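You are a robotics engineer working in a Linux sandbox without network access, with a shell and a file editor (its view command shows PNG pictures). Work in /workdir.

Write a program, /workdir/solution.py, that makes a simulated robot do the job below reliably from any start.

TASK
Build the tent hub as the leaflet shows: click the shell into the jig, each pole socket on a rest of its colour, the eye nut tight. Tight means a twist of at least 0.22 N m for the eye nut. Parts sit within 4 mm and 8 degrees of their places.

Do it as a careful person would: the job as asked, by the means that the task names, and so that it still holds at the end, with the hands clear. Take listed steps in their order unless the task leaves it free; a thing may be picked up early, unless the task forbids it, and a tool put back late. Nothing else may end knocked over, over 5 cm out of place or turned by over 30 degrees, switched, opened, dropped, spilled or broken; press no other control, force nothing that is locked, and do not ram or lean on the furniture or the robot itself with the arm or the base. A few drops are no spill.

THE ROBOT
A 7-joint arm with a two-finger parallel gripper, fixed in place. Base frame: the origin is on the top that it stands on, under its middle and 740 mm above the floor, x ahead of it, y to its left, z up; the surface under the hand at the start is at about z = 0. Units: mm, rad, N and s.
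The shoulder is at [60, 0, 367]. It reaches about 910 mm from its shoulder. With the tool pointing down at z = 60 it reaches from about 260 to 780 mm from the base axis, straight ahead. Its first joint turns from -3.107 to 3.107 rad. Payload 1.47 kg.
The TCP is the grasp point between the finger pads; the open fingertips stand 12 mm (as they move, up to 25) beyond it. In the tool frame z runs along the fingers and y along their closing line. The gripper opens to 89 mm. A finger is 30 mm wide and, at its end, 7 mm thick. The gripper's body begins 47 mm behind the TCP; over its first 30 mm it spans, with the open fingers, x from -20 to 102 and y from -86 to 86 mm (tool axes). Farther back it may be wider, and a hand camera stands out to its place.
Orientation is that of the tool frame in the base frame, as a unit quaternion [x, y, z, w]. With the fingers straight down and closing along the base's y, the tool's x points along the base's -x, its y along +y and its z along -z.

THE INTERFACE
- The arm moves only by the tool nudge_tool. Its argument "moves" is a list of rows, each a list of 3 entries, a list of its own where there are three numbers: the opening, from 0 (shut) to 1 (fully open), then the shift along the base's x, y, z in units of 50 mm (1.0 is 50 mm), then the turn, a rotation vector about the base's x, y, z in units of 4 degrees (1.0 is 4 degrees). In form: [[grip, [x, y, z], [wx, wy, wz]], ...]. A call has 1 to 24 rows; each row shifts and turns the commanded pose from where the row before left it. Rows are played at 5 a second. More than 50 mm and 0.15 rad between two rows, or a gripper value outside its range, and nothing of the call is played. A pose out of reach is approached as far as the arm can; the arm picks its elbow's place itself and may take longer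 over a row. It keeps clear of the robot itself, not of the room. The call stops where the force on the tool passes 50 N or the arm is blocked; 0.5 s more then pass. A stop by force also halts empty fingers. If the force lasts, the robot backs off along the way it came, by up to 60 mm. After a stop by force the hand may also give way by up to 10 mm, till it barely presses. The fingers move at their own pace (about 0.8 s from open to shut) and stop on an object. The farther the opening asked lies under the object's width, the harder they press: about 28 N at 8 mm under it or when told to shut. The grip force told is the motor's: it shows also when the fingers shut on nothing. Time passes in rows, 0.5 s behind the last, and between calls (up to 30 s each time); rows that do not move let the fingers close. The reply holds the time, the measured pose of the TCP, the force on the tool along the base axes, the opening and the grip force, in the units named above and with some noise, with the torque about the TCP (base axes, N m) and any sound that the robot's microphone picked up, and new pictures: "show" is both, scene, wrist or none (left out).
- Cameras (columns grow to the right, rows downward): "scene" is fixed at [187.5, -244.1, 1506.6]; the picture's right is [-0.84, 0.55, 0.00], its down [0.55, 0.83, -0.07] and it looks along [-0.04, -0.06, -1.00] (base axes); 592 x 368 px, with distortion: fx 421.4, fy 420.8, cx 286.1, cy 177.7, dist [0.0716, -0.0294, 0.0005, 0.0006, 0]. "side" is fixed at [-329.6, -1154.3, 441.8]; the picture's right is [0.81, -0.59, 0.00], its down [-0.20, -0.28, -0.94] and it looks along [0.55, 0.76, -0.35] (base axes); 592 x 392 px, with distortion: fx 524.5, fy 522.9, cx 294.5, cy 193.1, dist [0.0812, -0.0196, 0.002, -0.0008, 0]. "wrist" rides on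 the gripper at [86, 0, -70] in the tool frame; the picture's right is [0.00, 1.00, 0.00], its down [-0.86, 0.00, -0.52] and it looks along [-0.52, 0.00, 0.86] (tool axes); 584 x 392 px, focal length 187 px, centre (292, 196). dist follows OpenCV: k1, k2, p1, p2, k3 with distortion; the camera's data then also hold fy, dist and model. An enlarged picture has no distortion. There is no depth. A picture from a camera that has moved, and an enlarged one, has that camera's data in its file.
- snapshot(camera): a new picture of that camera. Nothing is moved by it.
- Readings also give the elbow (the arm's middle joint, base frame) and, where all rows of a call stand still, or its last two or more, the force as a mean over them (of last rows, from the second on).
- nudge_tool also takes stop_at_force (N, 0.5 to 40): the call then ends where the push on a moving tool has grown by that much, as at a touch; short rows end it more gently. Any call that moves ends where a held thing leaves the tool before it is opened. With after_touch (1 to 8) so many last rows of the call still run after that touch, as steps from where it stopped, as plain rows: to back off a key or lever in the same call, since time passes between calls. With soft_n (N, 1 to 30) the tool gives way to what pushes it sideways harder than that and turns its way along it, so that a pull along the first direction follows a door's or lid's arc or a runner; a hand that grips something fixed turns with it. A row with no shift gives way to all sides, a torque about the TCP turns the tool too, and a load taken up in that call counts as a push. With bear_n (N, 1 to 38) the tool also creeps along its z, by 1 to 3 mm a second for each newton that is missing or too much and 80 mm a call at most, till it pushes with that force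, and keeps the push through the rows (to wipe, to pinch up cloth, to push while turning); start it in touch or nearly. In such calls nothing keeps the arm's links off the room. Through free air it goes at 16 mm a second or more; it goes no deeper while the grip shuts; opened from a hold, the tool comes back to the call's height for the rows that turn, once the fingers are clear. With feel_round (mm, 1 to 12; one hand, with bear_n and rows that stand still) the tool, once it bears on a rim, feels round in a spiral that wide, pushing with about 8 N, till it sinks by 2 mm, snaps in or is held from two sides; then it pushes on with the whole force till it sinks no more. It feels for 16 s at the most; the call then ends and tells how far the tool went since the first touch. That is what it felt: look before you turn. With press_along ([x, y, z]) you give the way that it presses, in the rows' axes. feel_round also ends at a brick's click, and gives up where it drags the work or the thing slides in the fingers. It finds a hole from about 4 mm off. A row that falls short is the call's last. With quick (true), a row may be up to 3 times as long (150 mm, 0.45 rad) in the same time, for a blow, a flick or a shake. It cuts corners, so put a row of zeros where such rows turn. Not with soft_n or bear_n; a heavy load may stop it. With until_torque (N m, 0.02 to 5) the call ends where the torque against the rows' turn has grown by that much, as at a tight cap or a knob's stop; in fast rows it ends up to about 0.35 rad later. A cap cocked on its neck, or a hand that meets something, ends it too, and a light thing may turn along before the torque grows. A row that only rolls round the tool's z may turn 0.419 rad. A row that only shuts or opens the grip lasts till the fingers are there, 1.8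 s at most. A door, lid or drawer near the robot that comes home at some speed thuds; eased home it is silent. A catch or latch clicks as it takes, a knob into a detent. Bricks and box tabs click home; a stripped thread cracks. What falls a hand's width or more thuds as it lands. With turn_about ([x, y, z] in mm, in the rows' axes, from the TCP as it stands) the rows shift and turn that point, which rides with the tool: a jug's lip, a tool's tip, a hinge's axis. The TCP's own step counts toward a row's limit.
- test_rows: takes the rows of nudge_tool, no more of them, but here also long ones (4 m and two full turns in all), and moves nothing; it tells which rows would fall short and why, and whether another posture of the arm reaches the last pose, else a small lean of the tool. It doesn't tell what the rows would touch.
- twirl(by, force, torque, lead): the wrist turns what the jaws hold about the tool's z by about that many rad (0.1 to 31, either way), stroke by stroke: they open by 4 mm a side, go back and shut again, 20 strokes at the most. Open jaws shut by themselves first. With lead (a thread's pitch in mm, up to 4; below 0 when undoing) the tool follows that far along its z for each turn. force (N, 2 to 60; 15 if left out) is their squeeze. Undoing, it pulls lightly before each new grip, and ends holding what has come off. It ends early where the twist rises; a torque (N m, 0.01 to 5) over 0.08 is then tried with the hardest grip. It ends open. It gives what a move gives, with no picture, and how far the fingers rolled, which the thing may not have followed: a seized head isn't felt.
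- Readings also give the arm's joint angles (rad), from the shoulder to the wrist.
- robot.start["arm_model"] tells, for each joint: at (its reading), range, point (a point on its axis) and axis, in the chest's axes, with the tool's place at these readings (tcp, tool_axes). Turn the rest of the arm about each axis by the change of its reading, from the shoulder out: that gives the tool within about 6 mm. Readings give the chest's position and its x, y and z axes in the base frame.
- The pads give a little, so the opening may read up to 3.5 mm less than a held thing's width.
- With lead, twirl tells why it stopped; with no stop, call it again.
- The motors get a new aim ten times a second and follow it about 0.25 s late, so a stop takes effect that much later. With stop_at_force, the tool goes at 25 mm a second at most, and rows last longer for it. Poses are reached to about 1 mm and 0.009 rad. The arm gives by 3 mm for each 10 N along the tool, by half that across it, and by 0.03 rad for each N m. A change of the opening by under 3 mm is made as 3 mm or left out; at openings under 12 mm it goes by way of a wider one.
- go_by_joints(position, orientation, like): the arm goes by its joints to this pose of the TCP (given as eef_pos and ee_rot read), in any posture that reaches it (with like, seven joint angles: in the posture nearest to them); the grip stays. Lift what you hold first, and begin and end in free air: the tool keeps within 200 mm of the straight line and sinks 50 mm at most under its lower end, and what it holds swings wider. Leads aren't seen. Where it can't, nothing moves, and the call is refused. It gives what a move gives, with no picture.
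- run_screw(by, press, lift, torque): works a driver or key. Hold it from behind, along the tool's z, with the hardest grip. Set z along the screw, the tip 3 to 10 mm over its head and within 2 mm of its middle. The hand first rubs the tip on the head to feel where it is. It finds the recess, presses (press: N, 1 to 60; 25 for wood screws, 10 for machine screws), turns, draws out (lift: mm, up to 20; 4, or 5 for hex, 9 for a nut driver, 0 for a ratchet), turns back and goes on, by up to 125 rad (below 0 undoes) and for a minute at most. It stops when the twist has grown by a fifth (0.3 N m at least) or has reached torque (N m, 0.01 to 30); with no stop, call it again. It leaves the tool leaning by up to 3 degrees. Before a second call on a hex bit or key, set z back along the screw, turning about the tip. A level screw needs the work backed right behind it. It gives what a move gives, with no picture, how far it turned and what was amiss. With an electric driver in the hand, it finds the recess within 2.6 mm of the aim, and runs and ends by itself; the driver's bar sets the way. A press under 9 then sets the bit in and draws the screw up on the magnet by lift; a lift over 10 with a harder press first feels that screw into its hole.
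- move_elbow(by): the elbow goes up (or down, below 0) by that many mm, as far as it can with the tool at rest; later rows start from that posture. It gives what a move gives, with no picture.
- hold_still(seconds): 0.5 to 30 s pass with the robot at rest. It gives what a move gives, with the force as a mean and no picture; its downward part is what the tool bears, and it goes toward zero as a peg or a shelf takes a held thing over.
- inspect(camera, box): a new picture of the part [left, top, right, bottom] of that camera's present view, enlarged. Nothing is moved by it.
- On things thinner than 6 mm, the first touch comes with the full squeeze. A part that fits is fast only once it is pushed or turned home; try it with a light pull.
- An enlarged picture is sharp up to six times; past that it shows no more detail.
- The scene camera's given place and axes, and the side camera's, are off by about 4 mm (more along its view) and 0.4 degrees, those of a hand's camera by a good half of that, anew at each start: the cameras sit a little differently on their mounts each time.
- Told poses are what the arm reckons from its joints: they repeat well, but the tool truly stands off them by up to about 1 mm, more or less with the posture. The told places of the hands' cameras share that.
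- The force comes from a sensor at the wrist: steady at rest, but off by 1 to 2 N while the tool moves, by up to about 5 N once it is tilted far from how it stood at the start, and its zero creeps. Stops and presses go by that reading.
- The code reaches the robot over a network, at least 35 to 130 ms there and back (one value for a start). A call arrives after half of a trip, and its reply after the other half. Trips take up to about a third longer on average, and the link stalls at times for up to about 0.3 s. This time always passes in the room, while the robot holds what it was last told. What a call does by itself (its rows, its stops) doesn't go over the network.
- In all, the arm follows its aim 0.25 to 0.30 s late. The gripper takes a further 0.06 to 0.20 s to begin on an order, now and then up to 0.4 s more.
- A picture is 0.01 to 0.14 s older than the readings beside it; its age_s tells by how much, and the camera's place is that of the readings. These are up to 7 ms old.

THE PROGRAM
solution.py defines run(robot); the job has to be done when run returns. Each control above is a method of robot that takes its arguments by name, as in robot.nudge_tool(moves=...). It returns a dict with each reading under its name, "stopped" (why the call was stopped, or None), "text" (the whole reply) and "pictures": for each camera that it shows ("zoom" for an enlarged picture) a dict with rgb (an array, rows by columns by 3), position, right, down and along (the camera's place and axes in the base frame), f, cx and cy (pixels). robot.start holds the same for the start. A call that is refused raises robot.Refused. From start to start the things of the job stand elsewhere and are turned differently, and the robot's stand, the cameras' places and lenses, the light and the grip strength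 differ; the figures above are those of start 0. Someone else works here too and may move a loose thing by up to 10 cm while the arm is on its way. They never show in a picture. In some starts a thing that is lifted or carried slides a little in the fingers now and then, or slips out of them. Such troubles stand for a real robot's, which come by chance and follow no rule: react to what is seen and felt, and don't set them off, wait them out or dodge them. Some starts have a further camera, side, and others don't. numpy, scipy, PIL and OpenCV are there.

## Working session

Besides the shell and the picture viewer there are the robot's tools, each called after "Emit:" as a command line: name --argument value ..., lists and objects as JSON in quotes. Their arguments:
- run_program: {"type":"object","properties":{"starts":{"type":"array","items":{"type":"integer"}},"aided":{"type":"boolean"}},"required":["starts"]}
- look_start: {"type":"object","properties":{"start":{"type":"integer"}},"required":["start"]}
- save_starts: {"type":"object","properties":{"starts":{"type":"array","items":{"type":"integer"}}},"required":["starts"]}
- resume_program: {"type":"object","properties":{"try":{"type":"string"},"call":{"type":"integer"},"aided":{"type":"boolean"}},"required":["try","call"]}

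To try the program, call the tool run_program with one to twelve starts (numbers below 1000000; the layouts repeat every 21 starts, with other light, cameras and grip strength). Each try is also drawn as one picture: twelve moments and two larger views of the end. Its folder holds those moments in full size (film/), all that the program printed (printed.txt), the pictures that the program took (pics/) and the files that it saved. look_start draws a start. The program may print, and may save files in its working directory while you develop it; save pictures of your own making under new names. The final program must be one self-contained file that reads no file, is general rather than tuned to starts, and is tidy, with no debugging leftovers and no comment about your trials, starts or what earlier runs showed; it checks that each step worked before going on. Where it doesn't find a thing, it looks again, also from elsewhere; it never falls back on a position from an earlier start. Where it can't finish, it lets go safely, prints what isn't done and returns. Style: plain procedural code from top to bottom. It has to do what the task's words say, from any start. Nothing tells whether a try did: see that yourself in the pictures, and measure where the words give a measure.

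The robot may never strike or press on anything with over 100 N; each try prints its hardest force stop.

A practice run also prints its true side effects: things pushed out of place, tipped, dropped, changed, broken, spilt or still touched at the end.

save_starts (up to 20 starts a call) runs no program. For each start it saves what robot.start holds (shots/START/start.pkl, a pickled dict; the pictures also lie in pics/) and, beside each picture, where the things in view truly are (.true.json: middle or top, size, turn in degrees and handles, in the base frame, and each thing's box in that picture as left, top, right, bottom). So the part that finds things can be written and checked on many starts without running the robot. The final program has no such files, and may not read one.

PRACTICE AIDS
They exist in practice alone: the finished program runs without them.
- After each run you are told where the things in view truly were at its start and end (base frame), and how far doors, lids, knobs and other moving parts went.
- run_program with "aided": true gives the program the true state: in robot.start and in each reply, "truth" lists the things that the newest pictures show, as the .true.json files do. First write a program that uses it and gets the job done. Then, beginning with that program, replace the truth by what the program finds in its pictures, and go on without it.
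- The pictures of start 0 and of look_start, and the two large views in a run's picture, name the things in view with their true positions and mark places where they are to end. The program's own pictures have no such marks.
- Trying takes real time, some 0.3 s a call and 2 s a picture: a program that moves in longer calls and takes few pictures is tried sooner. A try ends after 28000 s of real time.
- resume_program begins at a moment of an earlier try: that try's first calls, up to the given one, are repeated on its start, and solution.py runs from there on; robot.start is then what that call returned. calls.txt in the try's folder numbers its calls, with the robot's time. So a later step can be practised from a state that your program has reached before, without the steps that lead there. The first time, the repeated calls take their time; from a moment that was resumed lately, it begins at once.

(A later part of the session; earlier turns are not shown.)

```bash
cd /workdir; cat dev/p3_vision.py; cat dev/hooks.py dev/x12.py dev/tr.sh dev/sum.sh
```

```text
# ---------------------------------------------------------------- finding things in pictures

def axes_of(picture):
    pose = frame(picture['position'])
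    pose[:3, :3] = Rotation.from_matrix(np.array([picture[k] for k in ('right', 'down', 'along')]).T).as_matrix()
    return pose


def view_of(picture, pose, screens=()):
    """A picture with its camera's pose and the (shape, pose) pairs that may hide things in it."""
    rgb = cv2.GaussianBlur(picture['rgb'].astype(np.float32), (0, 0), 0.8)
    return dict(rgb=rgb, tone=np.sqrt(rgb / 255), pose=pose, f=picture['f'], screens=list(screens),
                centre=np.array([picture['cx'], picture['cy']]) - 0.5, size=np.array(rgb.shape[1::-1]))


def project(view, points):
    local = put(inv(view['pose']), points)
    return view['centre'] + view['f'] * local[..., :2] / np.maximum(local[..., 2:], 1)


def pixel_size(view, point):
    return max(put(inv(view['pose']), point)[2], 30) / view['f']


def sample(image, pixels, border=cv2.BORDER_CONSTANT):
    pixels = np.asarray(pixels, np.float32).clip(-9999, 9999)
    return cv2.remap(image, pixels, None, cv2.INTER_LINEAR, borderMode=border)


def in_sight(view, points):
    pixels = project(view, points)
    seen = np.all((pixels > 2) & (pixels < view['size'] - 3), axis=-1)
    for shape, pose in view['screens']:
        seen[seen] = ~hidden(shape, put(inv(pose), points[seen]), put(inv(pose), view['pose'][:3, 3]))
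    return seen


def edges_of(view, name, pose, step):
    """A thing's outline in the base frame, where it lies in the picture, and its direction there."""
    points, ways = outline(MODELS[name]['shape'], put(inv(pose), view['pose'][:3, 3]), step)
    points, ahead = put(pose, points), put(pose, points + ways)
    pixels = project(view, points)
    return points, pixels, unit(project(view, ahead) - pixels)


def tinted(name, rgb):
    """Whether these colours can be those of the thing."""
    red, green, blue = np.moveaxis(rgb + 4, -1, 0)
    grey = np.maximum(red, blue) < 1.5 * np.minimum(red, blue)
    return {'red socket': (red > 1.65 * green) & (green - blue < 0.3 * (red - blue)),
            'blue socket': blue > 1.35 * red,
            'buffer ring': (green > 1.7 * blue) & (red < 1.6 * green),
            'washer': (red > 1.3 * blue) & (green > 1.15 * blue) | (red > 225),
            'jig': (red > 1.3 * blue) & (green > 1.1 * blue) | (blue > 200) & (red > 250),
            'socket rest': (red > 1.3 * blue) & (green > 1.1 * blue) | (blue > 200) & (red > 250),
            'shell': (np.abs(red - blue) < 0.4 * green + 14) & (green < 125)}.get(name, grey)


def edge_field(view, blur):
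    """Per pixel, the strength of the edge there times the cosine and sine of twice its angle."""
    key = ('field', round(blur * 2))
    if key not in view:
        scale = max(round(blur * 2) / 2, 1)
        tone = cv2.GaussianBlur(view['tone'], (0, 0), 0.5 * scale)
        gx, gy = (cv2.Sobel(tone, cv2.CV_32F, i, 1 - i, scale=scale / 4) for i in (1, 0))
        tensor = np.dstack([(gy * gy - gx * gx).sum(2), -2 * (gx * gy).sum(2), (gx * gx + gy * gy).sum(2)])
        tensor = cv2.GaussianBlur(tensor, (0, 0), 0.6 * scale)
        view[key] = tensor[..., :2] / (tensor[..., 2:] + 0.06 ** 2)
    return view[key]


def agreement(view, name, pose, shifts, grain):
    """How well the picture's edges agree with the thing's outline at each shift of the pose."""
    size = MODELS[name]['size']
    points, _, ways = edges_of(view, name, pose, max(size / 12, 2))
    if not len(points):
        return np.zeros(len(shifts))
    keep = np.linspace(0, len(points) - 1, min(len(points), int(40 + size))).astype(int)
    points, (u, v) = points[keep], ways[keep].T
    field = edge_field(view, 0.8 * grain / pixel_size(view, points.mean(0)))
    camera = inv(view['pose'])
    local = put(camera, points).astype(np.float32) + (shifts @ camera[:3, :3].T).astype(np.float32)[:, None]
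    found = sample(field, view['centre'].astype(np.float32) + view['f'] * local[..., :2] / np.maximum(local[..., 2:], 1))
    return (found[..., 0] @ (u * u - v * v) + found[..., 1] @ (2 * u * v)) / len(points)


def grid(radius, step):
    line = np.arange(-int(radius / step), int(radius / step) + 1) * step
    points = np.stack(np.meshgrid(line, line, [0.0]), -1).reshape(-1, 3)
    return points[np.linalg.norm(points, axis=1) <= radius]


def level_attitudes(name, grain):
    """The thing lying on the table at the origin, turned every way."""
    thing = MODELS[name]
    return [frame(turn=turn * Z) @ thing['lying'] for turn in np.arange(0, thing['repeat'] or 1e-6, 1.5 * grain / thing['size'])]


def search(views, name, places, grain, count=1, attitudes=None, facing=None):
    """The best (score, pose) pairs of a thing at one of the places: level or in one of the attitudes,
    and turned any way or facing a point."""
    thing, view, corners = MODELS[name], views[-1], corners_of(name)
    attitudes = attitudes or level_attitudes(name, grain)
    places = places[np.any([in_sight(v, places + 10 * Z) for v in views], axis=0)]
    cell_size = 0.25 * min(v['pose'][2, 3] for v in views)
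    cells = np.floor(places[:, 0] / cell_size) * 1000 + np.floor(places[:, 1] / cell_size)
    results = []
    for cell, attitude in product(np.unique(cells), attitudes):
        middle = places[cells == cell].mean(0)
        pose, shifts = moved(attitude, middle), places[cells == cell] - middle
        shifts = shifts[shifts[:, 2] + put(pose, corners)[:, 2].min() > -4]
        if not len(shifts) or facing is not None and unit(facing - middle) @ pose[:3, 1] > -0.5:
            continue
        if len(thing['painted']):
            colours = sample(view['rgb'], project(view, put(pose, thing['painted'][::2]) + shifts[:, None]))
            shifts = shifts[(tinted(name, colours) & colours.any(-1)).mean(1) > 0.55]
        if len(shifts):
            scores = np.mean([agreement(v, name, pose, shifts, grain) for v in views], axis=0)
            results += [(scores[i], moved(pose, shifts[i])) for i in np.argsort(-scores)[:1 if len(attitudes) > 1 else 8]]
    best = []
    for score, pose in sorted(results, key=lambda result: -result[0]):
        if len(best) < count and all(np.linalg.norm(middle_of(name, pose) - middle_of(name, other)) > 15 for _, other in best):
            best.append((score, pose))
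    return best


def middle_of(name, pose):
    return put(pose, inv(MODELS[name]['lying'])[:3, 3] * Z)


def measure(view, name, pose, reach):
    """Match the outline with the nearest edges. Gives, for each point that is in sight, its place,
    the direction across the outline, how far the edge lies that way (mm) and the edge's weight."""
    scale = pixel_size(view, middle_of(name, pose))
    points, pixels, ways = edges_of(view, name, pose, max(1.2, 3 * scale))
    seen = in_sight(view, points)
    points, pixels, ways = points[seen], pixels[seen], ways[seen]
    if len(points) < 12:
        return np.zeros((0, 3)), np.zeros((0, 3)), np.zeros(0), np.zeros(0)
    across = ways[:, ::-1] * [1, -1]
    span = int(np.clip(reach / scale, 2, 30))
    steps = np.arange(-span - 2, span + 3)
    left, mid, right = (sample(view['tone'], (pixels + a * ways)[:, None] + steps[:, None] * across[:, None],
                               cv2.BORDER_REPLICATE) for a in (-1.5, 0, 1.5))
    profile = (left + mid + right) / 3
    slope = np.linalg.norm(profile[:, 2:] - profile[:, :-2], axis=-1)
    inner = slope[:, 1:-1]
    crooked = np.linalg.norm(right - left, axis=-1)[:, 2:-2]
    strength = (inner >= slope[:, 2:]) * (inner >= slope[:, :-2]) * inner / (inner + crooked + 0.035)
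    row, best = np.arange(len(points)), (strength * np.exp(-(steps[2:-2] / span) ** 2)).argmax(1)
    a, b, c = slope[row, best], slope[row, best + 1], slope[row, best + 2]
    offset = steps[2:-2][best] + np.clip(0.5 * (a - c) / (a - 2 * b + c - 1e-9), -0.5, 0.5)
    local = put(inv(view['pose']), points)
    normal = np.column_stack([across, -(across * local[:, :2]).sum(1) / local[:, 2]])
    length = np.linalg.norm(normal, axis=1)
    normal = normal @ view['pose'][:3, :3].T / length[:, None]
    return points, normal, offset * local[:, 2] / view['f'] / length, strength[row, best]


def solve(slopes, offsets, weights, slack, drift, reach):
    """Robust least squares, with each unknown held to its first value within its slack."""
    step, hold = np.zeros(len(slack)), 1 / np.asarray(slack, float) ** 2
    for _ in range(6):
        w = weights / (1 + ((offsets - slopes @ step) / max(reach / 3, 0.2)) ** 2)
        step = np.linalg.solve(slopes.T @ (slopes * w[:, None]) + np.diag(hold), slopes.T @ (w * offsets) - hold * drift)
    return step


def fit(views, name, pose, slack, reaches=(3, 2, 1.2, 0.8, 0.6)):
    """Refine a pose on the edges in the views. The slack tells how far it may shift (mm) and turn
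    (rad) along the three axes. Gives the pose and the share of its outline that the last view shows."""
    drift = np.zeros(6)
    for reach in reaches:
        pivot = middle_of(name, pose)
        points, normals, offsets, weights = map(np.concatenate, zip(*(measure(v, name, pose, reach) for v in views)))
        if not len(points):
            return pose, 0
        slopes = np.hstack([normals, np.cross(points - pivot, normals)])
        step = solve(slopes, offsets, weights * 300 * len(views) / len(points), slack, drift, reach)
        pose = frame(pivot + step[:3], step[3:]) @ frame(-pivot) @ pose
        drift += step
    return pose, quality(views[-1], name, pose)


def quality(view, name, pose):
    """From 0 to 1: how well the edges and the colour in the view bear out this pose."""
    tolerance = max(0.7, 1.2 * pixel_size(view, middle_of(name, pose)))
    _, _, offsets, weights = measure(view, name, pose, 2 * tolerance)
    painted = put(pose, MODELS[name]['painted'])
    painted = painted[in_sight(view, painted)]
    if not len(offsets):
        return 0
    good = np.mean(weights * np.exp(-(offsets / tolerance) ** 2))
    if len(painted) < 3 or view.get('edges only'):
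        return good
    return good if tinted(name, sample(view['rgb'], project(view, painted)[None])).mean() >= 0.5 else 0.6 * good


def calibrate(views, jig):
    """Fit the jig's pose and the error of the camera's mount together, on views from several sides."""
    told, fix, drift = [view['pose'] for view in views], np.eye(4), np.zeros(12)
    for reach in (8, 6, 4, 3, 2, 1.5, 1, 1):
        parts = []
        for view, pose in zip(views, told):
            view['pose'] = pose @ fix
            points, normals, offsets, weights = measure(view, 'jig', jig, reach)
            axes, eye = view['pose'][:3, :3], view['pose'][:3, 3]
            parts.append((np.hstack([normals, np.cross(points - jig[:3, 3], normals),
                                     -normals @ axes, -np.cross(points - eye, normals) @ axes]), offsets, weights))
        step = solve(*map(np.concatenate, zip(*parts)), [20, 20, 0.01, 1e-5, 1e-5, 0.2] + [3] * 3 + [0.006] * 3, drift, reach)
        jig, fix, drift = moved(jig, step[:3], step[3:6]), fix @ frame(step[6:9], step[9:]), drift + step
    for view, pose in zip(views, told):
        view['pose'] = pose @ fix
    return jig, fix


def share_seen(view, name, pose):
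    points = edges_of(view, name, pose, MODELS[name]['size'] / 10)[0]
    return in_sight(view, points).sum() / max(len(points), 1)


# ---- development hooks
import pickle as _pickle, time as _time, re as _re
_LOG = []
_calls = [0]
_truth = {}
_say = open('trace.txt', 'w')
def SAY(*a): print(*a, file=_say, flush=True)
def _p(pose): return '%s tilt %.1f yaw %.1f' % (pose[:3, 3].round(1), np.arccos(np.clip(abs(pose[2, 2]), 0, 1)) / DEG, heading(pose[:3, 0] if abs(pose[2,2])>.7 else pose[:3, 2]) / DEG)
_NAMES = {'hub shell': 'shell', 'hub cover': 'cover', 'thick washer': 'washer', 'red pole socket': 'red socket', 'blue pole socket': 'blue socket'}
def TRUTH():
    for t in state['things']: SAY('   thing', t['name'], _p(t['pose']), t.get('mark', ''))
def CHECKPOINT(robot, label):
    SAY('CHECKPOINT', label, 'call', _calls[0])
    _pickle.dump({k: v for k, v in state.items() if k not in ('reply', 'cameras')}, open('cp%d.pkl' % _calls[0], 'wb'))
class _Robot:
    def __init__(self, robot): self.r = robot; self.start = robot.start; self.Refused = robot.Refused
    def __getattr__(self, name):
        def call(**kw):
            _calls[0] += 1; _after()
            try: r = getattr(self.r, name)(**kw)
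            except self.r.Refused as e:
                SAY(_calls[0], name, 'REFUSED', e); _calls[0] -= 1; raise
            if 'eef_pos' in r:
                extra = [l for l in r['text'].split('\n') if not _re.match(r"time_s|eef_pos|ee_rot|contact_f|torque:|gripper_w|grasp_f|joint|elbow|chest|stopped in|truth", l)]
                opts = {k: (np.round(v, 2) if np.ndim(v) else round(v, 2)) for k, v in kw.items() if k not in ('moves', 'position', 'orientation', 'like')}
                SAY(_calls[0], name[:5], len(kw.get('moves', [])) or '', opts or '', 't%.0f' % r['time_s'], np.array(r['eef_pos']), 'F', r['contact_force'], 'T', r['torque'][2], 'w', r['gripper_width'], r['grasp_force'],
                    np.round(r['joint angles'], 2) if name == 'go_by_joints' else '', (r['stopped'] or '')[:60], ' | '.join(extra)[:300])
            for t in r.get('truth', []) if isinstance(r.get('truth'), list) else []:
                _truth.setdefault('all', {})[(t['name'], tuple(t['centre']))] = t
            if 'truth' in r: _truth['last'] = r['truth']
            return r
        return call
def _things(): return [dict(name=t['name'], pose=t['pose'].copy(), seated=t.get('seated'), held=t is state['held']) for t in state['things']]
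def _after():
    if _LOG and 'after' not in _LOG[-1]: _LOG[-1]['after'] = dict(things=_things(), grip=state.get('grip'))
_take = take
def take(robot, camera, centre, zoom):
    v = _take(robot, camera, centre, zoom)
    _LOG.append(dict(camera=camera, call=_calls[0], tool=state['tool'].copy(), width=state['width'], pose=v['pose'].copy(), fix=state['fix'][camera].copy(),
                     f=v['f'], centre=v['centre'], joints=state['joints'], things=_things(),
                     held=state['held'] and state['held']['name'], grip=state.get('grip'), truth=_truth.get('last')))
    SAY(_calls[0], 'picture', len(_LOG) - 1, camera, 'zoom %.1f' % zoom)
    return v
def _wrap(name, before=None, after=None):
    f = globals()[name]
    def g(*a, **k):
        t0 = _time.process_time(); b = before(*a, **k) if before else None
        r = f(*a, **k)
        s = after(r, b, *a, **k) if after else ''
        if s is not None: SAY('  >', name, s, '(%.1fs)' % (_time.process_time() - t0))
        return r
    globals()[name] = g
_wrap('refit', None, lambda r, b, view, thing, reach: '%s q %.2f %s moved %s' % (thing['name'], r[1], _p(r[0]), (r[0] - thing['pose'])[:3, 3].round(1)))
_wrap('examine_held', lambda robot: inv(state['grip']), lambda r, b, robot: '%s %s %s change %s turn %s q %s' % (state['held']['name'], r, inv(state['grip'])[:3, 3].round(1), gap(b, inv(state['grip']))[0].round(1), (gap(b, inv(state['grip']))[1] / DEG).round(1), np.round([_qs[-11], max(_qs[-11:-2]), *_qs[-2:]], 2)))
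def _slide(b):
    name = state['held']['name']; out = ''
    for t in _truth.get('last') or []:
        mid = middle_of(name, state['tool'] @ b) if name != 'eye nut' else put(state['tool'] @ b, 25.7 * Z)
        if _NAMES.get(t['name'], t['name']) == name and np.linalg.norm(np.array(t['centre']) - mid) < 45:
            d = np.array(t['centre']) - mid
            out += ' TRUE d %s tool %s tilt %s tooltilt %.0f' % (d.round(1), (d @ state['tool'][:3, :3]).round(1), t.get('tilt'), np.arccos(-state['tool'][2, 2]) / DEG)
    return out
_wrap('examine_held', lambda robot: inv(state['grip']), lambda r, b, robot: _slide(b) or None)
_wrap('tighten', None, lambda r, b, robot, axis: 'end %s' % r.round(1))
_wrap('plan_pick', None, lambda r, b, thing, errand: '%s %s cost %.1f %s op %s' % (thing['name'], errand, r[0], r[1] is not None and _p(r[1]), r[3]))
_wrap('route', None, lambda r, b, *a: 'NONE' if r is None else None)
_wrap('survey', None, lambda r, b, *a: 'missing %s' % missing())
_wrap('locate', None, lambda r, b, views, name, c: '%s mark %.2f %s' % (name, r[0], r[2] is not None and _p(r[2])))
_wrap('learn_room', None, lambda r, b, robot: 'jig %s fix %s %s' % (_p(jig_pose()), state['fix']['wrist'][:3, 3].round(1), state['rests']))
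_wrap('in_place', None, lambda r, b, robot, thing, seat: '%s %s q %.2f off %s turn %s' % (thing['name'], r, _lastfit[1], gap(seat, _lastfit[0])[0].round(1), (gap(seat, _lastfit[0])[1] / DEG).round(1)))
_wrap('set_down', None, lambda r, b, robot, target, entry: 'left %.1f part %s target %s' % (height_over(target), _p(state['tool'] @ inv(state['grip'])), _p(target)))
_wrap('adopt', lambda s, l: list(state['things']), lambda r, b, s, l: ' | '.join('%s %s' % (t['name'], _p(t['pose'])) for t in state['things'] if not any(t is o for o in b)) + ' best left: %s' % [(round(m, 2), n, p[:3, 3].round()) for m, n, p in sorted(s, key=lambda x: -x[0]) if n in missing() and not overlaps(n, p)][:2])
_wrap('handle', lambda robot, thing, errand: CHECKPOINT(robot, 'handle ' + thing['name']), lambda *a: None)
_wrap('pick', None, lambda r, b, robot, thing, errand: '%s %s %s' % (thing['name'], errand, r))
_wrap('plan_push', None, lambda r, b, thing: '%s %s' % (thing['name'], r and (_p(r[0]), r[2][:3, 3].round())))
_lastfit = [None, 0]; _qs = []
_fit = fit
def fit(*a):
    _lastfit[:] = _fit(*a); _qs.append(_lastfit[1]); return tuple(_lastfit)
_lastq = [0]
_quality = quality
def quality(*a):
    _lastq[0] = _quality(*a); return _lastq[0]
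_run = run
def run(robot):
    np.set_printoptions(precision=2, suppress=True, linewidth=200, legacy='1.25')
    try:
        _run(_Robot(robot))
    finally:
        _pickle.dump(state.get('cameras'), open('cameras.pkl', 'wb'))
        _after()
        _pickle.dump(dict(log=_LOG, state={k: v for k, v in state.items() if k not in ('cameras', 'reply')}), open('log.pkl', 'wb'))
def RESUME(robot, path, at):
    state.clear(); state.update(_pickle.load(open(path, 'rb')))
    state['cameras'] = _pickle.load(open(path.rsplit('/', 1)[0] + '/cameras.pkl', 'rb'))
    _calls[0] = at + 1
    state.setdefault('tried', []); state.setdefault('clicked', True)
    stay(robot)
def run(robot):
    import glob, os
    r = robot.hold_still(seconds=0.5)
    wanted = [l.split() for l in open('/workdir/dev/resume.txt') if l.strip()]
    def off(w):
        s = _pickle.load(open('/workdir/runs/%s/cp%s.pkl' % tuple(w[:2]), 'rb'))
        return np.abs(s['joints'] - r['joint angles']).max()
    w = min(wanted, key=off); print('resume', w, off(w))
    RESUME(robot, '/workdir/runs/%s/cp%s.pkl' % tuple(w[:2]), int(w[2]))
    assert off(w) < 0.06
    steps = ['shell', 'buffer ring', 'sockets', 'cover', 'washer', 'eye nut']
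    if any(t.get('seated') for t in things_named('cover')): steps = steps[3:]
    if len(w) > 3: steps = steps[:steps.index(w[3].replace('_', ' ')) + 1]
    for step in steps:
        mount_sockets(robot) if step == 'sockets' else mount(robot, step)
    CHECKPOINT(robot, 'done')
    print('done')
#!/bin/bash
# tr.sh RUN [from-pattern] : short trace (no plain moves)
f=$(ls -d /workdir/runs/$1*/trace.txt | head -1)
awk -v p="$2" 'p=="" || $0 ~ p {on=1} on' $f | grep -E '^  >|^CHECK|picture|stopped|heard|REFUSED|left the|^[A-Z]' | sed -E 's/ stopped in row ([0-9]+): the force on the tool changed by as much a/ TOUCH/; s/ \([0-9]\.[0-9]s\)//' | awk '/picture/ {printf "[p%s] ", $3; next} {print}' | cut -c1-${W:-200}
#!/bin/bash
# sum.sh RUNPREFIX : only the unusual lines of each trace
for d in /workdir/runs/$1*; do echo "== $(basename $d) pictures $(grep -c ' picture ' $d/trace.txt)"
grep -E 'missing|locate|pick .* False|route NONE|REFUSED|left the|pop|crack|thud|plan_push|in_place .* False|examine_held .* False|pick .* shift|feel_round|blocked|short' $d/trace.txt | sed -E "s/\{'bear_n.*\)\}/FEEL/; s/the held thing left the tool.*/DROP/; s/ \([0-9]\.[0-9]s\)//" | uniq | cut -c1-${W:-150} | head -${N:-25}; done
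```

```bash
cd /workdir; cat dev/p4_plan.py
```

```text
# ---------------------------------------------------------------- the arm's reach and the room around it

SHOULDER = np.array([60.0, 0, 0])
HOVER = 58
state = {}


def frames(places, turns):
    poses = np.tile(np.eye(4), (len(turns), 1, 1))
    poses[:, :3, :3] = Rotation.from_rotvec(turns).as_matrix()
    poses[:, :3, 3] = places
    return poses


def put_all(poses, points):
    return points @ poses[:, :3, :3].transpose(0, 2, 1) + poses[:, None, :3, 3]


def arm_at(joints):
    """For rows of joint angles: the tool's pose, and a point on each joint's axis and its direction."""
    arm, pose, points, axes = state['arm'], np.tile(state['chest'], (len(joints), 1, 1)), [], []
    for angles, at, point, axis in zip(joints.T, arm['at'], arm['point'], arm['axis']):
        points.append(pose[:, :3, :3] @ point + pose[:, :3, 3])
        axes.append(pose[:, :3, :3] @ axis)
        pose = pose @ frames(point, np.outer(angles - at, axis)) @ frame(-np.array(point))
    tool = frame(arm['tcp'], Rotation.from_matrix(np.transpose(arm['tool_axes'])).as_rotvec())
    return pose @ tool, np.stack(points, 1), np.stack(axes, 1)


def postures(poses, seeds=None):
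    """Joint angles for tool poses, and a cost for each: high near the limits, infinite out of reach."""
    low, high = np.transpose(state['arm']['range'])
    joints = np.zeros((len(poses), 7)) + ([0, 0.4, 0, 2.1, 0, 0.6, 0] if seeds is None else seeds)
    if seeds is None:
        joints[:, 0] = heading((poses[:, :3, 3] - 200 * poses[:, :3, 2] - SHOULDER).T)
        joints[:, 6] = np.angle(np.exp(1j * (joints[:, 0] - heading(poses[:, :3, 1].T) - np.pi / 2)))
    for turn in range(30):
        tool, points, axes = arm_at(joints)
        error = np.hstack([(poses[:, :3, 3] - tool[:, :3, 3]) / 300,
                           Rotation.from_matrix(poses[:, :3, :3] @ tool[:, :3, :3].transpose(0, 2, 1)).as_rotvec()])
        slopes = np.dstack([np.cross(axes, tool[:, None, :3, 3] - points) / 300, axes])
        square = slopes.transpose(0, 2, 1) @ slopes
        pull = -joints * [0, 0, 0.2, 0, 0.2, 0, 0] * (turn < 20 and seeds is None)
        rest = error[..., None] - slopes.transpose(0, 2, 1) @ pull[..., None]
        step = pull + (slopes @ np.linalg.solve(square + 0.002 * np.eye(6), rest))[..., 0]
        joints = np.clip(joints + step / np.maximum(np.abs(step).max(1, keepdims=True) / 0.4, 1), low + 0.08, high - 0.08)
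    strain = np.column_stack([-0.6 - joints[:, 1], 0.9 - joints[:, 3], joints[:, 3] - 2.75, np.abs(joints[:, 4]) - 1,
                              np.abs(joints[:, 2]) - 0.35, 0.3 * (np.abs(joints[:, 6]) - 1.6),
                              8 * (0.1 - np.linalg.eigvalsh(square)[:, 0].clip(0) ** 0.5)])
    return joints, np.where(np.abs(error).max(1) < 0.002, ((strain.clip(0) / 0.3) ** 2).sum(1), np.inf)


def room_near(centre, cell, things):
    """For each of some heights, a map of the level distance to whatever stands higher."""
    origin = centre[:2] - 256 * cell
    solids = [put(t['pose'], s['corners']) for t in things for s in MODELS[t['name']]['shape']]
    solids = [c for c in solids if np.all(c[:, :2].max(0) > origin) and np.all(c[:, :2].min(0) < origin + 512 * cell)]
    levels = np.unique([0, *range(20, 280, 30), *(np.ceil(c[:, 2].max() * 2 - 0.01) / 2 for c in solids)]).clip(0)
    maps = [np.zeros((512, 512), np.float32)]
    for level in levels:
        free = np.ones((512, 512), np.uint8)
        for corners in solids:
            above = corners[:, 2] > level + 0.01
            if above.any():
                high, low = corners[above, None], corners[~above]
                cut = low + (level - low[:, 2:]) / (high[..., 2:] - low[:, 2:]) * (high - low)
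                points = np.vstack([corners[above], cut.reshape(-1, 3)])[:, :2]
                cv2.fillConvexPoly(free, cv2.convexHull(np.int32(np.round((points - origin) / cell))), 0)
        maps.append(cv2.distanceTransform(free, cv2.DIST_L2, 3).clip(0, 999) * cell)
    return dict(origin=origin, cell=cell, levels=levels, maps=np.array(maps))


def clearance(room, points, margins):
    """For each row of points, the least room to the side beyond their margins (below 0: blocked)."""
    column, row = np.moveaxis(np.round((points[..., :2] - room['origin']) / room['cell']).astype(int).clip(0, 511), -1, 0)
    return (room['maps'][np.searchsorted(room['levels'], points[..., 2] - margins), row, column] - margins).min(-1)


def hand_clearance(room, poses, width, spare=0):
    points = []
    for s in hand_shape(width):
        points += [np.linspace(a, b, 10) for a, b in s['lines']]
        points += [(s['corners'] + s['corners'][:, None]).reshape(-1, 3) / 2]
    points = np.unique(np.vstack(points).round(1), axis=0)
    margins = 1 + spare + 0.07 * (fingertip(width) - points[:, 2])
    return clearance(room, put_all(poses, points), margins)


def arm_clearance(joints):
    """The room between the forearm or wrist and the table, the leaflet or what stands on the jig."""
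    points = arm_at(joints)[1]
    points = np.concatenate([np.linspace(points[:, a], points[:, b], 7, axis=1) for a, b in ((3, 5), (5, 6))], axis=1)
    room = points[..., 2] - 25
    for thing in state['things']:
        if thing['name'] in ('leaflet', 'shell'):
            room = np.minimum(room, depth(MODELS[thing['name']]['shape'], put(inv(thing['pose']), points)))
    return room.min(1) - 70


def outward(place):
    return unit((place - SHOULDER) * [1, 1, 0])


def radius(places):
    return np.linalg.norm((places - SHOULDER)[..., :2], axis=-1)


def things_named(name):
    return [t for t in state['things'] if t['name'] == name]


def others(thing):
    return [t for t in state['things'] if t is not thing]


def close_to(poses, pose, angle, distance):
    return np.abs((poses - pose)[:, :3] / [angle, angle, angle, distance]).max((1, 2)) < 1


def tried_before(poses):
    """A cost for tool poses that are much like those of earlier grips and pushes."""
    return 4 * sum(close_to(poses, pose, 0.2, 10) for pose in state['tried'])


def rated(poses, costs, room, width, spare=0):
    """Tool poses that are clear and in reach, as (cost, index, joints), the cheapest first."""
    free = hand_clearance(room, poses, width, spare)
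    costs = costs + np.where(free < 0, np.inf, 3 / (1 + free.clip(0) / 1.5))
    for refused in state['refused']:
        costs[close_to(poses, refused, 0.15, 70)] = np.inf
    keep = np.flatnonzero(np.isfinite(costs))
    if not len(keep):
        return []
    joints, strain = postures(poses[keep])
    strain = np.maximum(strain, postures(poses[keep] + (frame(HOVER * Z) - np.eye(4)), joints)[1])
    costs = costs[keep] + strain + np.where(arm_clearance(joints) < 0, np.inf, 0)
    return [(costs[i], keep[i], joints[i]) for i in np.argsort(costs) if np.isfinite(costs[i])]


def legs_between(ends, angles, bend):
    """Poses and joint angles from one end to the other, bent outward by so much, and so close together
    that the tool keeps its height between them."""
    bow = np.abs(arm_at(angles.mean(0)[None])[0][0] - ends.mean(0))[:3, 3] @ [0.15, 0.15, 1]
    angles = np.linspace(*angles, max(int(np.sqrt(bow / 35)) + 2, 4 if bend else 2))
    poses = arm_at(angles)[0]
    poses[:, 2, 3] = np.linspace(*ends[:, 2, 3], len(poses))
    poses[:, :3, 3] += bend * np.sin(np.linspace(0, np.pi, len(poses)))[:, None] * outward(poses[:, :3, 3])
    poses[[0, -1]] = ends
    return poses, *postures(poses, angles)


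def way_out(pose, height, out, low):
    """The corners of a way from the pose up to the height and, if it is near the robot, so far outward.
    With low, the outward part comes first."""
    up, away = max(height - pose[2, 3], 0) * Z, out * (radius(pose[:3, 3]) < 320) * outward(pose[:3, 3])
    return np.array([pose, moved(pose, away if low else up), moved(pose, up + away)])


def route(goal, joints, load):
    """A low way to the goal: straight up, across in legs that the joints run, and straight down. Gives the
    poses of these three parts, or None. The load is points in the tool's axes."""
    start, things = state['tool'], others(state['held'])
    room, open_room = (room_near((start[:3, 3] + goal[:3, 3]) / 2, 4, some)
                       for some in (things, [t for t in things if t['name'] != 'stand']))
    near = radius(np.array([start[:3, 3], goal[:3, 3]])).min() < 320
    exits = [(0, 0), (70, 0), (130, 0), (70, 1), (130, 1)] if near else [(0, 0)]
    options = product((0, 15, 30, 45, 60, 80, 100, 125, 150, 180, 220, 270, 330), exits, (0, -90, 70, -190))
    for rise, (out, low), bend in sorted(options, key=lambda option: option[0] + 0.2 * option[1][0] + 0.6 * abs(option[2])):
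        ways = np.array([way_out(pose, min(start[2, 3], goal[2, 3]) + rise, out, low) for pose in (start, goal)])
        straight = np.linspace(ways[:, :2], ways[:, 1:], 12)
        slides = np.vstack(straight[:, :, 1 - low])
        if min(hand_clearance(room, slides, state['width'], -3).min(), clearance(open_room, put_all(slides, load), 5).min(),
               depth(MODELS['stand']['shape'], put_all(straight.reshape(-1, 4, 4)[2:], load)).min() - 3) < 0:
            continue
        angles, costs = postures(np.vstack([ways[:, 2], ways[:, 1]]), [state['joints'], joints] * 2)
        if np.isinf(costs[1::2]).any() or np.isinf(costs[::2]).any() and np.abs(ways[0, 2] - start).max() > 1:
            continue
        poses, angles, costs = legs_between(ways[:, 2], angles[:2], bend)
        path = np.vstack([np.linspace(a, b, 30) for a, b in zip(angles, angles[1:])])
        across = arm_at(path)[0]
        if np.isfinite(costs[1:]).all() and min(hand_clearance(room, across, state['width'], 10).min(), arm_clearance(path).min(),
                                                clearance(room, put_all(across, load), 14).min()) > 0:
            return ways[0, 1:], list(zip(poses[1:], angles[1:])), ways[1, 1::-1]
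    return None


# ---------------------------------------------------------------- choosing grips and places

# Width between the pads, height of the grip on the part, and how far below that the fingers may reach.
GRIPS = {'shell': (13.8, 42, 9), 'buffer ring': (36, 13, 4.5), 'cover': (38, 12, 6), 'washer': (29.8, 5.5, 4),
         'red socket': (17.8, 9, 7), 'blue socket': (17.8, 9, 7), 'eye nut': (38.8, 32, 5.8), 'standing nut': (8, 32, 11)}


def kind_of(thing):
    return 'standing nut' if thing['name'] == 'eye nut' and thing['pose'][2, 2] > 0.9 else thing['name']


def grip_at(point, closing, pitch, width, opening, below):
    """The tool's pose with the pads' lowest corner so far below the point, and a cost for how little
    of the pads bears on the part."""
    down = unit(np.cross(closing, np.cross(-Z, closing)))
    along = np.cos(pitch) * down + np.sin(pitch) * np.cross(closing, down)
    side = np.cross(closing, along)
    below -= (opening / 2 + 7) * abs(closing[2])
    inset = min(15.5, below / (abs(side[2]) + np.sqrt(2 * abs(side[2] * along[2])) + 1e-6))
    deep = (below - inset * abs(side[2])) / max(-along[2], 0.1)
    pose = np.eye(4)
    pose[:3] = np.column_stack([side, closing, along,
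                                point + np.sign(side[2]) * (15.5 - inset) * side - (fingertip(width) - deep) * along])
    return pose, (12 / deep + 6 / inset + 3 * (1 + along[2]) if deep > 1.8 else np.inf)


def grips_on(thing, opening):
    """All the ways to take a part where it lies: tool poses and their costs."""
    name, pose = kind_of(thing), thing['pose']
    width, height, below = GRIPS[name]
    pitches = np.arange(-42, 43, 7) * DEG
    if 'socket' in name:
        level = unit(np.cross(pose[:3, 2], Z))
        grips = [(put(pose, at * Z), side * put(frame(turn=roll * DEG * pose[:3, 2]), level), pitch, 0.1 * abs(at - 6))
                 for at in (-8, -1, 5, 10, 22, 34, 45) for side in (-1, 1) for roll in (-10, -5, 0, 5, 10) for pitch in pitches]
    elif name == 'eye nut':
        grips = [(put(pose, height * Z), side * around(heading(pose[:3, 0]) + turn * DEG) if turn else side * pose[:3, 0], pitch, 0.2 * abs(turn))
                 for side in (-1, 1) for turn in (-20, -10, 0, 10, 20) for pitch in np.arange(-64, 65, 4) * DEG]
    elif name == 'standing nut':
        grips = [(put(pose, height * Z), side * pose[:3, 1], pitch, 3 * abs(pitch)) for side in (-1, 1) for pitch in pitches]
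    else:
        grips = [(put(pose, height * Z), pose[:3, :3] @ way, pitch, 0) for way in around(np.arange(36) * 10 * DEG) for pitch in pitches]
    poses, costs = zip(*(grip_at(*grip[:3], width, opening, below) for grip in grips))
    return np.array(poses), np.array(costs) + [grip[3] for grip in grips]


def seats_for(name):
    """The poses in which the part is in its place on the jig."""
    jig = things_named('jig')[0]['pose']
    if 'socket' not in name:
        return [jig @ frame({'shell': 4.2, 'buffer ring': 18.2, 'cover': 36.2, 'washer': 53.7, 'eye nut': 61.4}[name] * Z)]
    seats = [jig @ frame(turn=angle * Z) @ frame([69, 0, 26], 91.5 * DEG * Y)
             for angle, colour in zip(SIXTHS, state['rests']) if colour == name]
    return [seat for seat in seats if all(np.linalg.norm((t['pose'] - seat)[:3, 3]) > 20
                                          for t in state['things'] if t.get('seated'))]


def spun(poses, step):
    return np.array([pose @ frame(turn=angle * DEG * Z) for pose in poses for angle in range(0, 360, step)])


def free_spots(thing):
    """Places on the table, between the jig and where parts have lain, that have room around them."""
    jig = things_named('jig')[0]['pose'][:3, 3]
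    spots = np.array([(jig + share * (place - jig)) * [1, 1, 0] for place in state['table'] for share in (1, 0.8, 0.6)])
    room = room_near(jig, 4, others(thing))
    free = clearance(room, spots[:, None] + 2 * Z, 0)
    cost = np.abs(radius(spots) - 490) / 60 + 150 / (free - MODELS[thing['name']]['size']).clip(1)
    return spots[np.argsort(cost)[:6]]


def targets_for(thing, errand):
    """The part's poses for an errand, their costs and the room around them. The errand is to 'seat' it,
    to 'stand' it up on the table or to 'shift' it to a free spot."""
    name = thing['name']
    if errand == 'seat':
        poses = spun(seats_for(name), {'shell': 60, 'red socket': 5, 'blue socket': 5}.get(name, 15))
        poses[:, 2, 3] += 8.5 * (name == 'buffer ring')
        return poses, np.zeros(len(poses)), room_near(poses[:, :3, 3].mean(0), 1, others(thing))
    attitudes = [(resting_pose(thing), 0)]
    if errand == 'stand':
        attitudes = [(frame(12 * abs(np.sin(lean)) * Z, lean * X), 12 * abs(lean)) for lean in np.arange(-12, 13, 6) * DEG]
    poses, costs = map(np.array, zip(*[(frame(spot, turn * DEG * Z) @ attitude, cost + 0.3 * rank)
                                       for rank, spot in enumerate(free_spots(thing))
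                                       for attitude, cost in attitudes for turn in range(0, 360, 20)]))
    if kind_of(thing) == 'eye nut' and errand == 'shift':
        pointing = (poses[:, :3, 2] * outward(poses[:, :3, 3])).sum(1)
        costs += 20 * (1 - np.abs(pointing)) + np.abs(radius(poses[:, :3, 3]) - 520 + 90 * pointing) / 40
    return poses, costs, room_near(poses[:, :3, 3].mean(0), 2.5, others(thing))


def resting_pose(thing):
    """The part as it would rest on the table at the origin, with the same side up."""
    lying = MODELS[thing['name']]['lying']
    up = thing['pose'][2, :3]
    if kind_of(thing) == 'standing nut':
        return np.eye(4)
    if 'socket' in thing['name']:
        return lying @ frame(turn=(np.pi - heading(up)) * Z)
    return lying @ frame(turn=np.pi * Z * (up @ lying[2, :3] < 0))


def set_down_choices(width, grip, targets, spare=0):
    """Where the part, held with the tool at this pose in its own axes, can be let go:
    (cost, its pose, joint angles), the best first."""
    poses, costs, room = targets
    tools = poses @ grip
    keep = np.flatnonzero((tools[:, 2, 2] < -0.3) & (np.abs(tools[:, 2, 1]) < 0.35))
    costs = costs + 6 * (1 + tools[:, 2, 2]) + 30 * tools[:, 2, 1] ** 2
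    return [(cost, poses[keep[i]], joints) for cost, i, joints in rated(tools[keep], costs[keep], room, width + 7, spare)]


def plan_pick(thing, errand):
    """The best grip on the part with which the errand can be done: (cost, tool pose, joint angles, opening)."""
    name, picks = kind_of(thing), []
    room, targets = room_near(thing['pose'][:3, 3], 1, others(thing)), targets_for(thing, errand)
    for extra, penalty in ((12, 0), (6.5, 1.5)):
        opening = GRIPS[name][0] + extra
        poses, costs = grips_on(thing, opening)
        costs += tried_before(poses) - 1.5 * close_to(poses, moved(state['tool'], -HOVER * Z), 0.28, 25)
        picks += [(cost + penalty, poses[i], joints, opening) for cost, i, joints in rated(poses, costs, room, opening)]
    best, tried = (np.inf, None, None, None), []
    for cost, pose, joints, opening in sorted(picks, key=lambda pick: pick[0]):
        grip = inv(thing['pose']) @ pose
        kind = grip[:3, 1:].ravel() if name == 'eye nut' else grip[2, [0, 2, 3]]
        if cost + 0.5 > best[0]:
            break
        if not any(np.abs(kind - other).max() < 0.03 for other in tried):
            tried.append(kind)
            choices = set_down_choices(GRIPS[name][0], grip, targets)
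            if choices and cost + 0.5 * choices[0][0] < best[0]:
                best = (cost + 0.5 * choices[0][0], pose, joints, opening)
    return best


def open_ways(thing, room, fixed_room):
    """The best level directions in which a part can slide into the open, as (cost, direction)."""
    name, pose = thing['name'], thing['pose']
    turns = np.array([0, 8, -8, 180, 188, 172] if 'socket' in name else range(0, 360, 15)) * DEG
    ways = []
    for way in around(heading(pose[:3, 2]) + turns):
        track = put(pose, MODELS[name]['painted']) + np.linspace(5, 55, 8)[:, None, None] * way
        if clearance(fixed_room, track, 2).min() > 0:
            end = radius(track[-1].mean(0))
            ways.append((150 / (clearance(room, track[-1] * [1, 1, 0] + 4 * Z, 0) + 15) + max(end - 650, 250 - end, 0) / 15, way))
    return sorted(ways, key=lambda option: option[0])[:8]


def plan_push(thing):
    """A way to slide a part that can't be gripped into the open with the shut fingers, from behind or with their
    tips on it or in its hole: (the tool's first pose, its joint angles, its last pose), or None."""
    name, pose = thing['name'], thing['pose']
    middle, corners, hole = middle_of(name, pose), put(pose, corners_of(name)), put(pose, GRIPS[name][1] * Z) - 3 * Z
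    room, full_room, fixed_room = (room_near(middle, 1, things) for things in (
        others(thing), state['things'], [t for t in others(thing) if t['name'] not in GRIPS or t.get('seated')]))
    heights = [height for height in corners[:, 2].min() + np.array([3, 10, 14]) if height < middle[2] + 9]
    options, leans = [], [(0, 0), *product((18, 36), (0, -35, 35, 180))]
    for (cost, way), quarter, (lean, side) in product(open_ways(thing, room, fixed_room), range(4), leans):
        tool = (frame(turn=lean * DEG * around(heading(outward(middle)) + (side - 90) * DEG))
                @ frame(turn=(heading(way) + quarter * np.pi / 2) * Z) @ frame(turn=np.pi * X))
        tips = put(tool, [(x, y, fingertip(0)) for x in (-15.5, 15.5) for y in (-7, 7)])
        tip, rear = tips[tips[:, 2] < tips[:, 2].min() + 1].mean(0), middle + way * ((corners - middle) @ way).min()
        touches = [((rear - back * way) * [1, 1, 0] + height * Z, back, lean / 10 + height / 10 + back / 20 - quarter % 2 / 2)
                   for height in heights for back in (14, 24, 34)]
        touches.append((hole, 0, abs(tool[2, 1]) * 3 + 3 * (0.6 - abs(tool[2, 0])) if name == 'eye nut' else 8 + lean / 10))
        for point, back, extra in touches:
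            first = moved(tool, point - tip)
            options.append((first, moved(first, 15 * Z * (back == 0)), moved(first, (back + 45) * way), cost + extra))
    if not options:
        return None
    firsts, touches, lasts, costs = map(np.array, zip(*options))
    costs[hand_clearance(full_room, touches, 0) < 0] = np.inf
    for share in (0.33, 0.67, 1):
        costs[hand_clearance(fixed_room, firsts + share * (lasts - firsts), 0) < 0] = np.inf
    for _, i, joints in rated(firsts, costs + tried_before(firsts), room, 0):
        if np.isfinite(postures(lasts[i:i + 1], joints)[1][0]):
            return firsts[i], joints, lasts[i]
    return None
```

```bash
cd /workdir; W=220 dev/tr.sh 040_start68 'handle washer' | head -70
```

```text
CHECKPOINT handle washer call 232
  > plan_pick washer seat cost 4.3 [ 291.3 -329.5   26.4] tilt 0.0 yaw 20.0 op 41.8
[p55]   > refit washer q 0.59 [ 290.7 -329.1   -0.1] tilt 0.4 yaw 0.1 moved [-0.6  0.3 -0. ]
  > plan_pick washer seat cost 2.8 [ 290.7 -329.2   26.4] tilt 0.0 yaw 20.1 op 41.8
  > pick washer seat True
[p56]   > examine_held washer True [-7.6 -0.  33. ] change [-7.9 -0.   5.7] turn [ 0.  -5.8  0. ] q [0.26 0.38 0.39 0.6 ]
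246 nudge 13 {'stop_at_force': 4} t474 [ 244.5 -167.7   98.9] F [0.2, -0.7, -0.5] T 0.01 w 30.0 27.5  TOUCH 
  > set_down left 11.1 part [ 240.  -169.2   64.8] tilt 0.3 yaw 15.1 target [ 240.1 -168.8   53.7] tilt 0.0 yaw 15.1
247 nudge 2 {'bear_n': 8, 'feel_round': 3, 'press_along': array([ 0,  0, -1])} t494 [ 242.8 -168.4   88.5] F [0.4, -1.2, 1.3] T 0.01 w 29.7 28.3  stopped in row 2: it sank and bears again, or is held from t mean force: [
[p57]   > in_place washer True q 0.36 off [ 0.5 -1.7  0. ] turn [ 0.   0.1 -0. ]
  > plan_pick eye nut stand cost 7.5 [ 165.5 -443.8   27.1] tilt 60.0 yaw 17.8 op 50.8
CHECKPOINT handle eye nut call 251
  > plan_pick eye nut stand cost 7.5 [ 165.5 -443.8   27.1] tilt 60.0 yaw 17.8 op 50.8
[p58]   > refit eye nut q 0.56 [ 204.2 -431.2   15. ] tilt 76.0 yaw -163.7 moved [-0.1  0.1 -0. ]
  > plan_pick eye nut stand cost 6.1 [ 165.1 -442.7   27.1] tilt 60.0 yaw 16.3 op 50.8
257 nudge 11 {'stop_at_force': 4} t514 [ 166.  -443.8   24.3] F [-0.4, -0.9, 0.8] T 0.13 w 50.4 0.1  stopped in row 11: the force on the tool changed by as much  
  > pick eye nut stand True
[p59]   > examine_held eye nut True [10.8 -0.2 39.5] change [-1.1 -0.2 -0.8] turn [ 0.1  0.3 -0.4] q [0.41 0.41 0.61 0.61]
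266 nudge 7 {'stop_at_force': 4} t528 [-128.1 -439.5   36.7] F [0.2, -0.4, 0.2] T -0.06 w 38.7 27.3  TOUCH 
  > set_down left 0.4 part [-141.6 -423.     0.4] tilt 0.2 yaw -140.2 target [-141.8 -422.9    0. ] tilt 0.0 yaw -140.0
  > plan_pick eye nut seat cost 2.0 [-141.6 -423.    46.1] tilt 0.0 yaw -140.2 op 20
CHECKPOINT handle eye nut call 268
  > plan_pick eye nut seat cost 2.0 [-141.6 -423.    46.1] tilt 0.0 yaw -140.2 op 20
[p60]   > refit eye nut q 0.54 [-140.4 -423.6   -0. ] tilt 0.0 yaw -140.4 moved [ 1.2 -0.6 -0. ]
  > plan_pick eye nut seat cost 0.5 [-140.5 -423.6   46.1] tilt 0.0 yaw -140.4 op 20
  > pick eye nut seat True
[p61]   > examine_held eye nut True [ 0.3  0.1 45.6] change [-0.  -0.1 -0. ] turn [ 0. -0.  0.] q [0.54 0.54 0.54 0.56]
284 nudge 4 {'stop_at_force': 8} t554 [ 241.6 -170.7  129.8] F [-1.0, -0.4, 1.9] T 0.01 w 8.1 27.8  TOUCH 
  > set_down left 22.3 part [ 240.5 -169.5   83.7] tilt 0.2 yaw 105.1 target [ 240.1 -168.8   61.4] tilt 0.0 yaw 105.1
[p62]   > examine_held eye nut True [-0.6 -0.1 46.4] change [ -0.9  -0.2 -13.3] turn [0.2 0.9 0.4] q [0.33 0.33 0.34 0.56]
299 nudge 4 {'stop_at_force': 8} t583 [ 241.5 -169.4  129.5] F [-0.2, -0.3, 1.0] T 0.02 w 8.1 27.9  TOUCH 
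  > set_down left 21.2 part [ 241.  -169.8   82.6] tilt 0.3 yaw 105.0 target [ 240.1 -168.8   61.4] tilt 0.0 yaw 105.1
[p63]   > examine_held eye nut True [ 0.3 -0.1 47.5] change [  0.6  -0.  -11.9] turn [-0.1 -6.1  0.1] q [0.36 0.36 0.37 0.55]
315 nudge 4 {'stop_at_force': 8} t612 [ 241.7 -175.3  133.7] F [0.2, -0.4, 1.0] T 0.01 w 8.1 27.8  TOUCH 
  > set_down left 24.5 part [ 240.6 -169.6   85.9] tilt 0.1 yaw 90.2 target [ 240.1 -168.8   61.4] tilt 0.0 yaw 90.1
[p64]   > examine_held eye nut True [-1.7 -0.1 50.1] change [ -0.5   0.  -13.7] turn [-0.  -3.7 -0.1] q [0.34 0.34 0.37 0.59]
[p65]   > examine_held eye nut True [-1.7 -0.1 50.1] change [ 0. -0.  0.] turn [-0.  0.  0.] q [0.56 0.56 0.57 0.52]
335 nudge 7 {'stop_at_force': 4} t642 [-135.3 -426.1   51.3] F [0.8, -0.9, 0.7] T -0.01 w 8.1 28.1  TOUCH 
  > set_down left 1.1 part [-141.8 -423.3    1.1] tilt 0.3 yaw 159.8 target [-141.8 -422.9    0. ] tilt 0.0 yaw 160.0
  > plan_pick eye nut seat cost 0.5 [-141.9 -423.2   47.1] tilt 0.1 yaw 159.8 op 20
CHECKPOINT handle eye nut call 337
  > plan_pick eye nut seat cost 0.5 [-141.9 -423.2   47.1] tilt 0.1 yaw 159.8 op 20
[p66]   > refit eye nut q 0.50 [-142.6 -422.8    1.1] tilt 0.3 yaw 160.3 moved [-0.8  0.5 -0. ]
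  > plan_pick eye nut seat cost 0.5 [-142.7 -422.6   47.1] tilt 0.1 yaw 160.3 op 20
  > pick eye nut seat True
[p67]   > examine_held eye nut True [-0.1 -0.1 45.4] change [-0.1 -0.1 -0. ] turn [-0. -0.  0.] q [0.55 0.55 0.54 0.57]
350 nudge 4 {'stop_at_force': 8} t666 [ 241.5 -170.7  130.9] F [-0.1, -0.3, 1.2] T 0.01 w 8.1 27.9  TOUCH 
  > set_down left 23.6 part [ 240.7 -169.4   85. ] tilt 0.3 yaw 104.9 target [ 240.1 -168.8   61.4] tilt 0.0 yaw 105.1
[p68]   > examine_held eye nut True [-1.4 -0.2 47.4] change [ -1.3  -0.1 -13.4] turn [0.1 0.5 0.4] q [0.33 0.33 0.34 0.56]
365 nudge 4 {'stop_at_force': 8} t694 [ 240.7 -168.8  130.3] F [0.0, -0.1, 1.0] T 0.01 w 8.1 28.2  TOUCH 
  > set_down left 21.0 part [ 240.  -169.4   82.4] tilt 0.2 yaw 105.1 target [ 240.1 -168.8   61.4] tilt 0.0 yaw 105.1
[p69]   > examine_held eye nut True [-1.  -0.2 46.9] change [  0.3   0.  -13.3] turn [-0.   0.5 -0. ] q [0.32 0.34 0.35 0.56]
381 nudge 10 {'stop_at_force': 4} t724 [ 240.3 -169.   116.8] F [-2.8, -3.6, 0.9] T 0.03 w 8.1 28.1  TOUCH 
  > set_down left 8.0 part [ 239.8 -169.4   69.4] tilt 0.1 yaw 104.8 target [ 240.1 -168.8   61.4] tilt 0.0 yaw 105.1
497 nudge 11 {'until_torque': 0.1} t990 [ 241.  -171.   108.4] F [0.0, -1.0, 0.0] T 0.17 w 10.8 5.3  stopped in row 7: the torque grew by the amount asked; the c 
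498 nudge 2  t991 [ 241.2 -171.   108.3] F [0.1, -0.3, -0.1] T 0.02 w 13.5 0.3  stopped in row 2: the held thing left the tool; the commande 
  > tighten end [ 239.5 -169.9   62.4]
```

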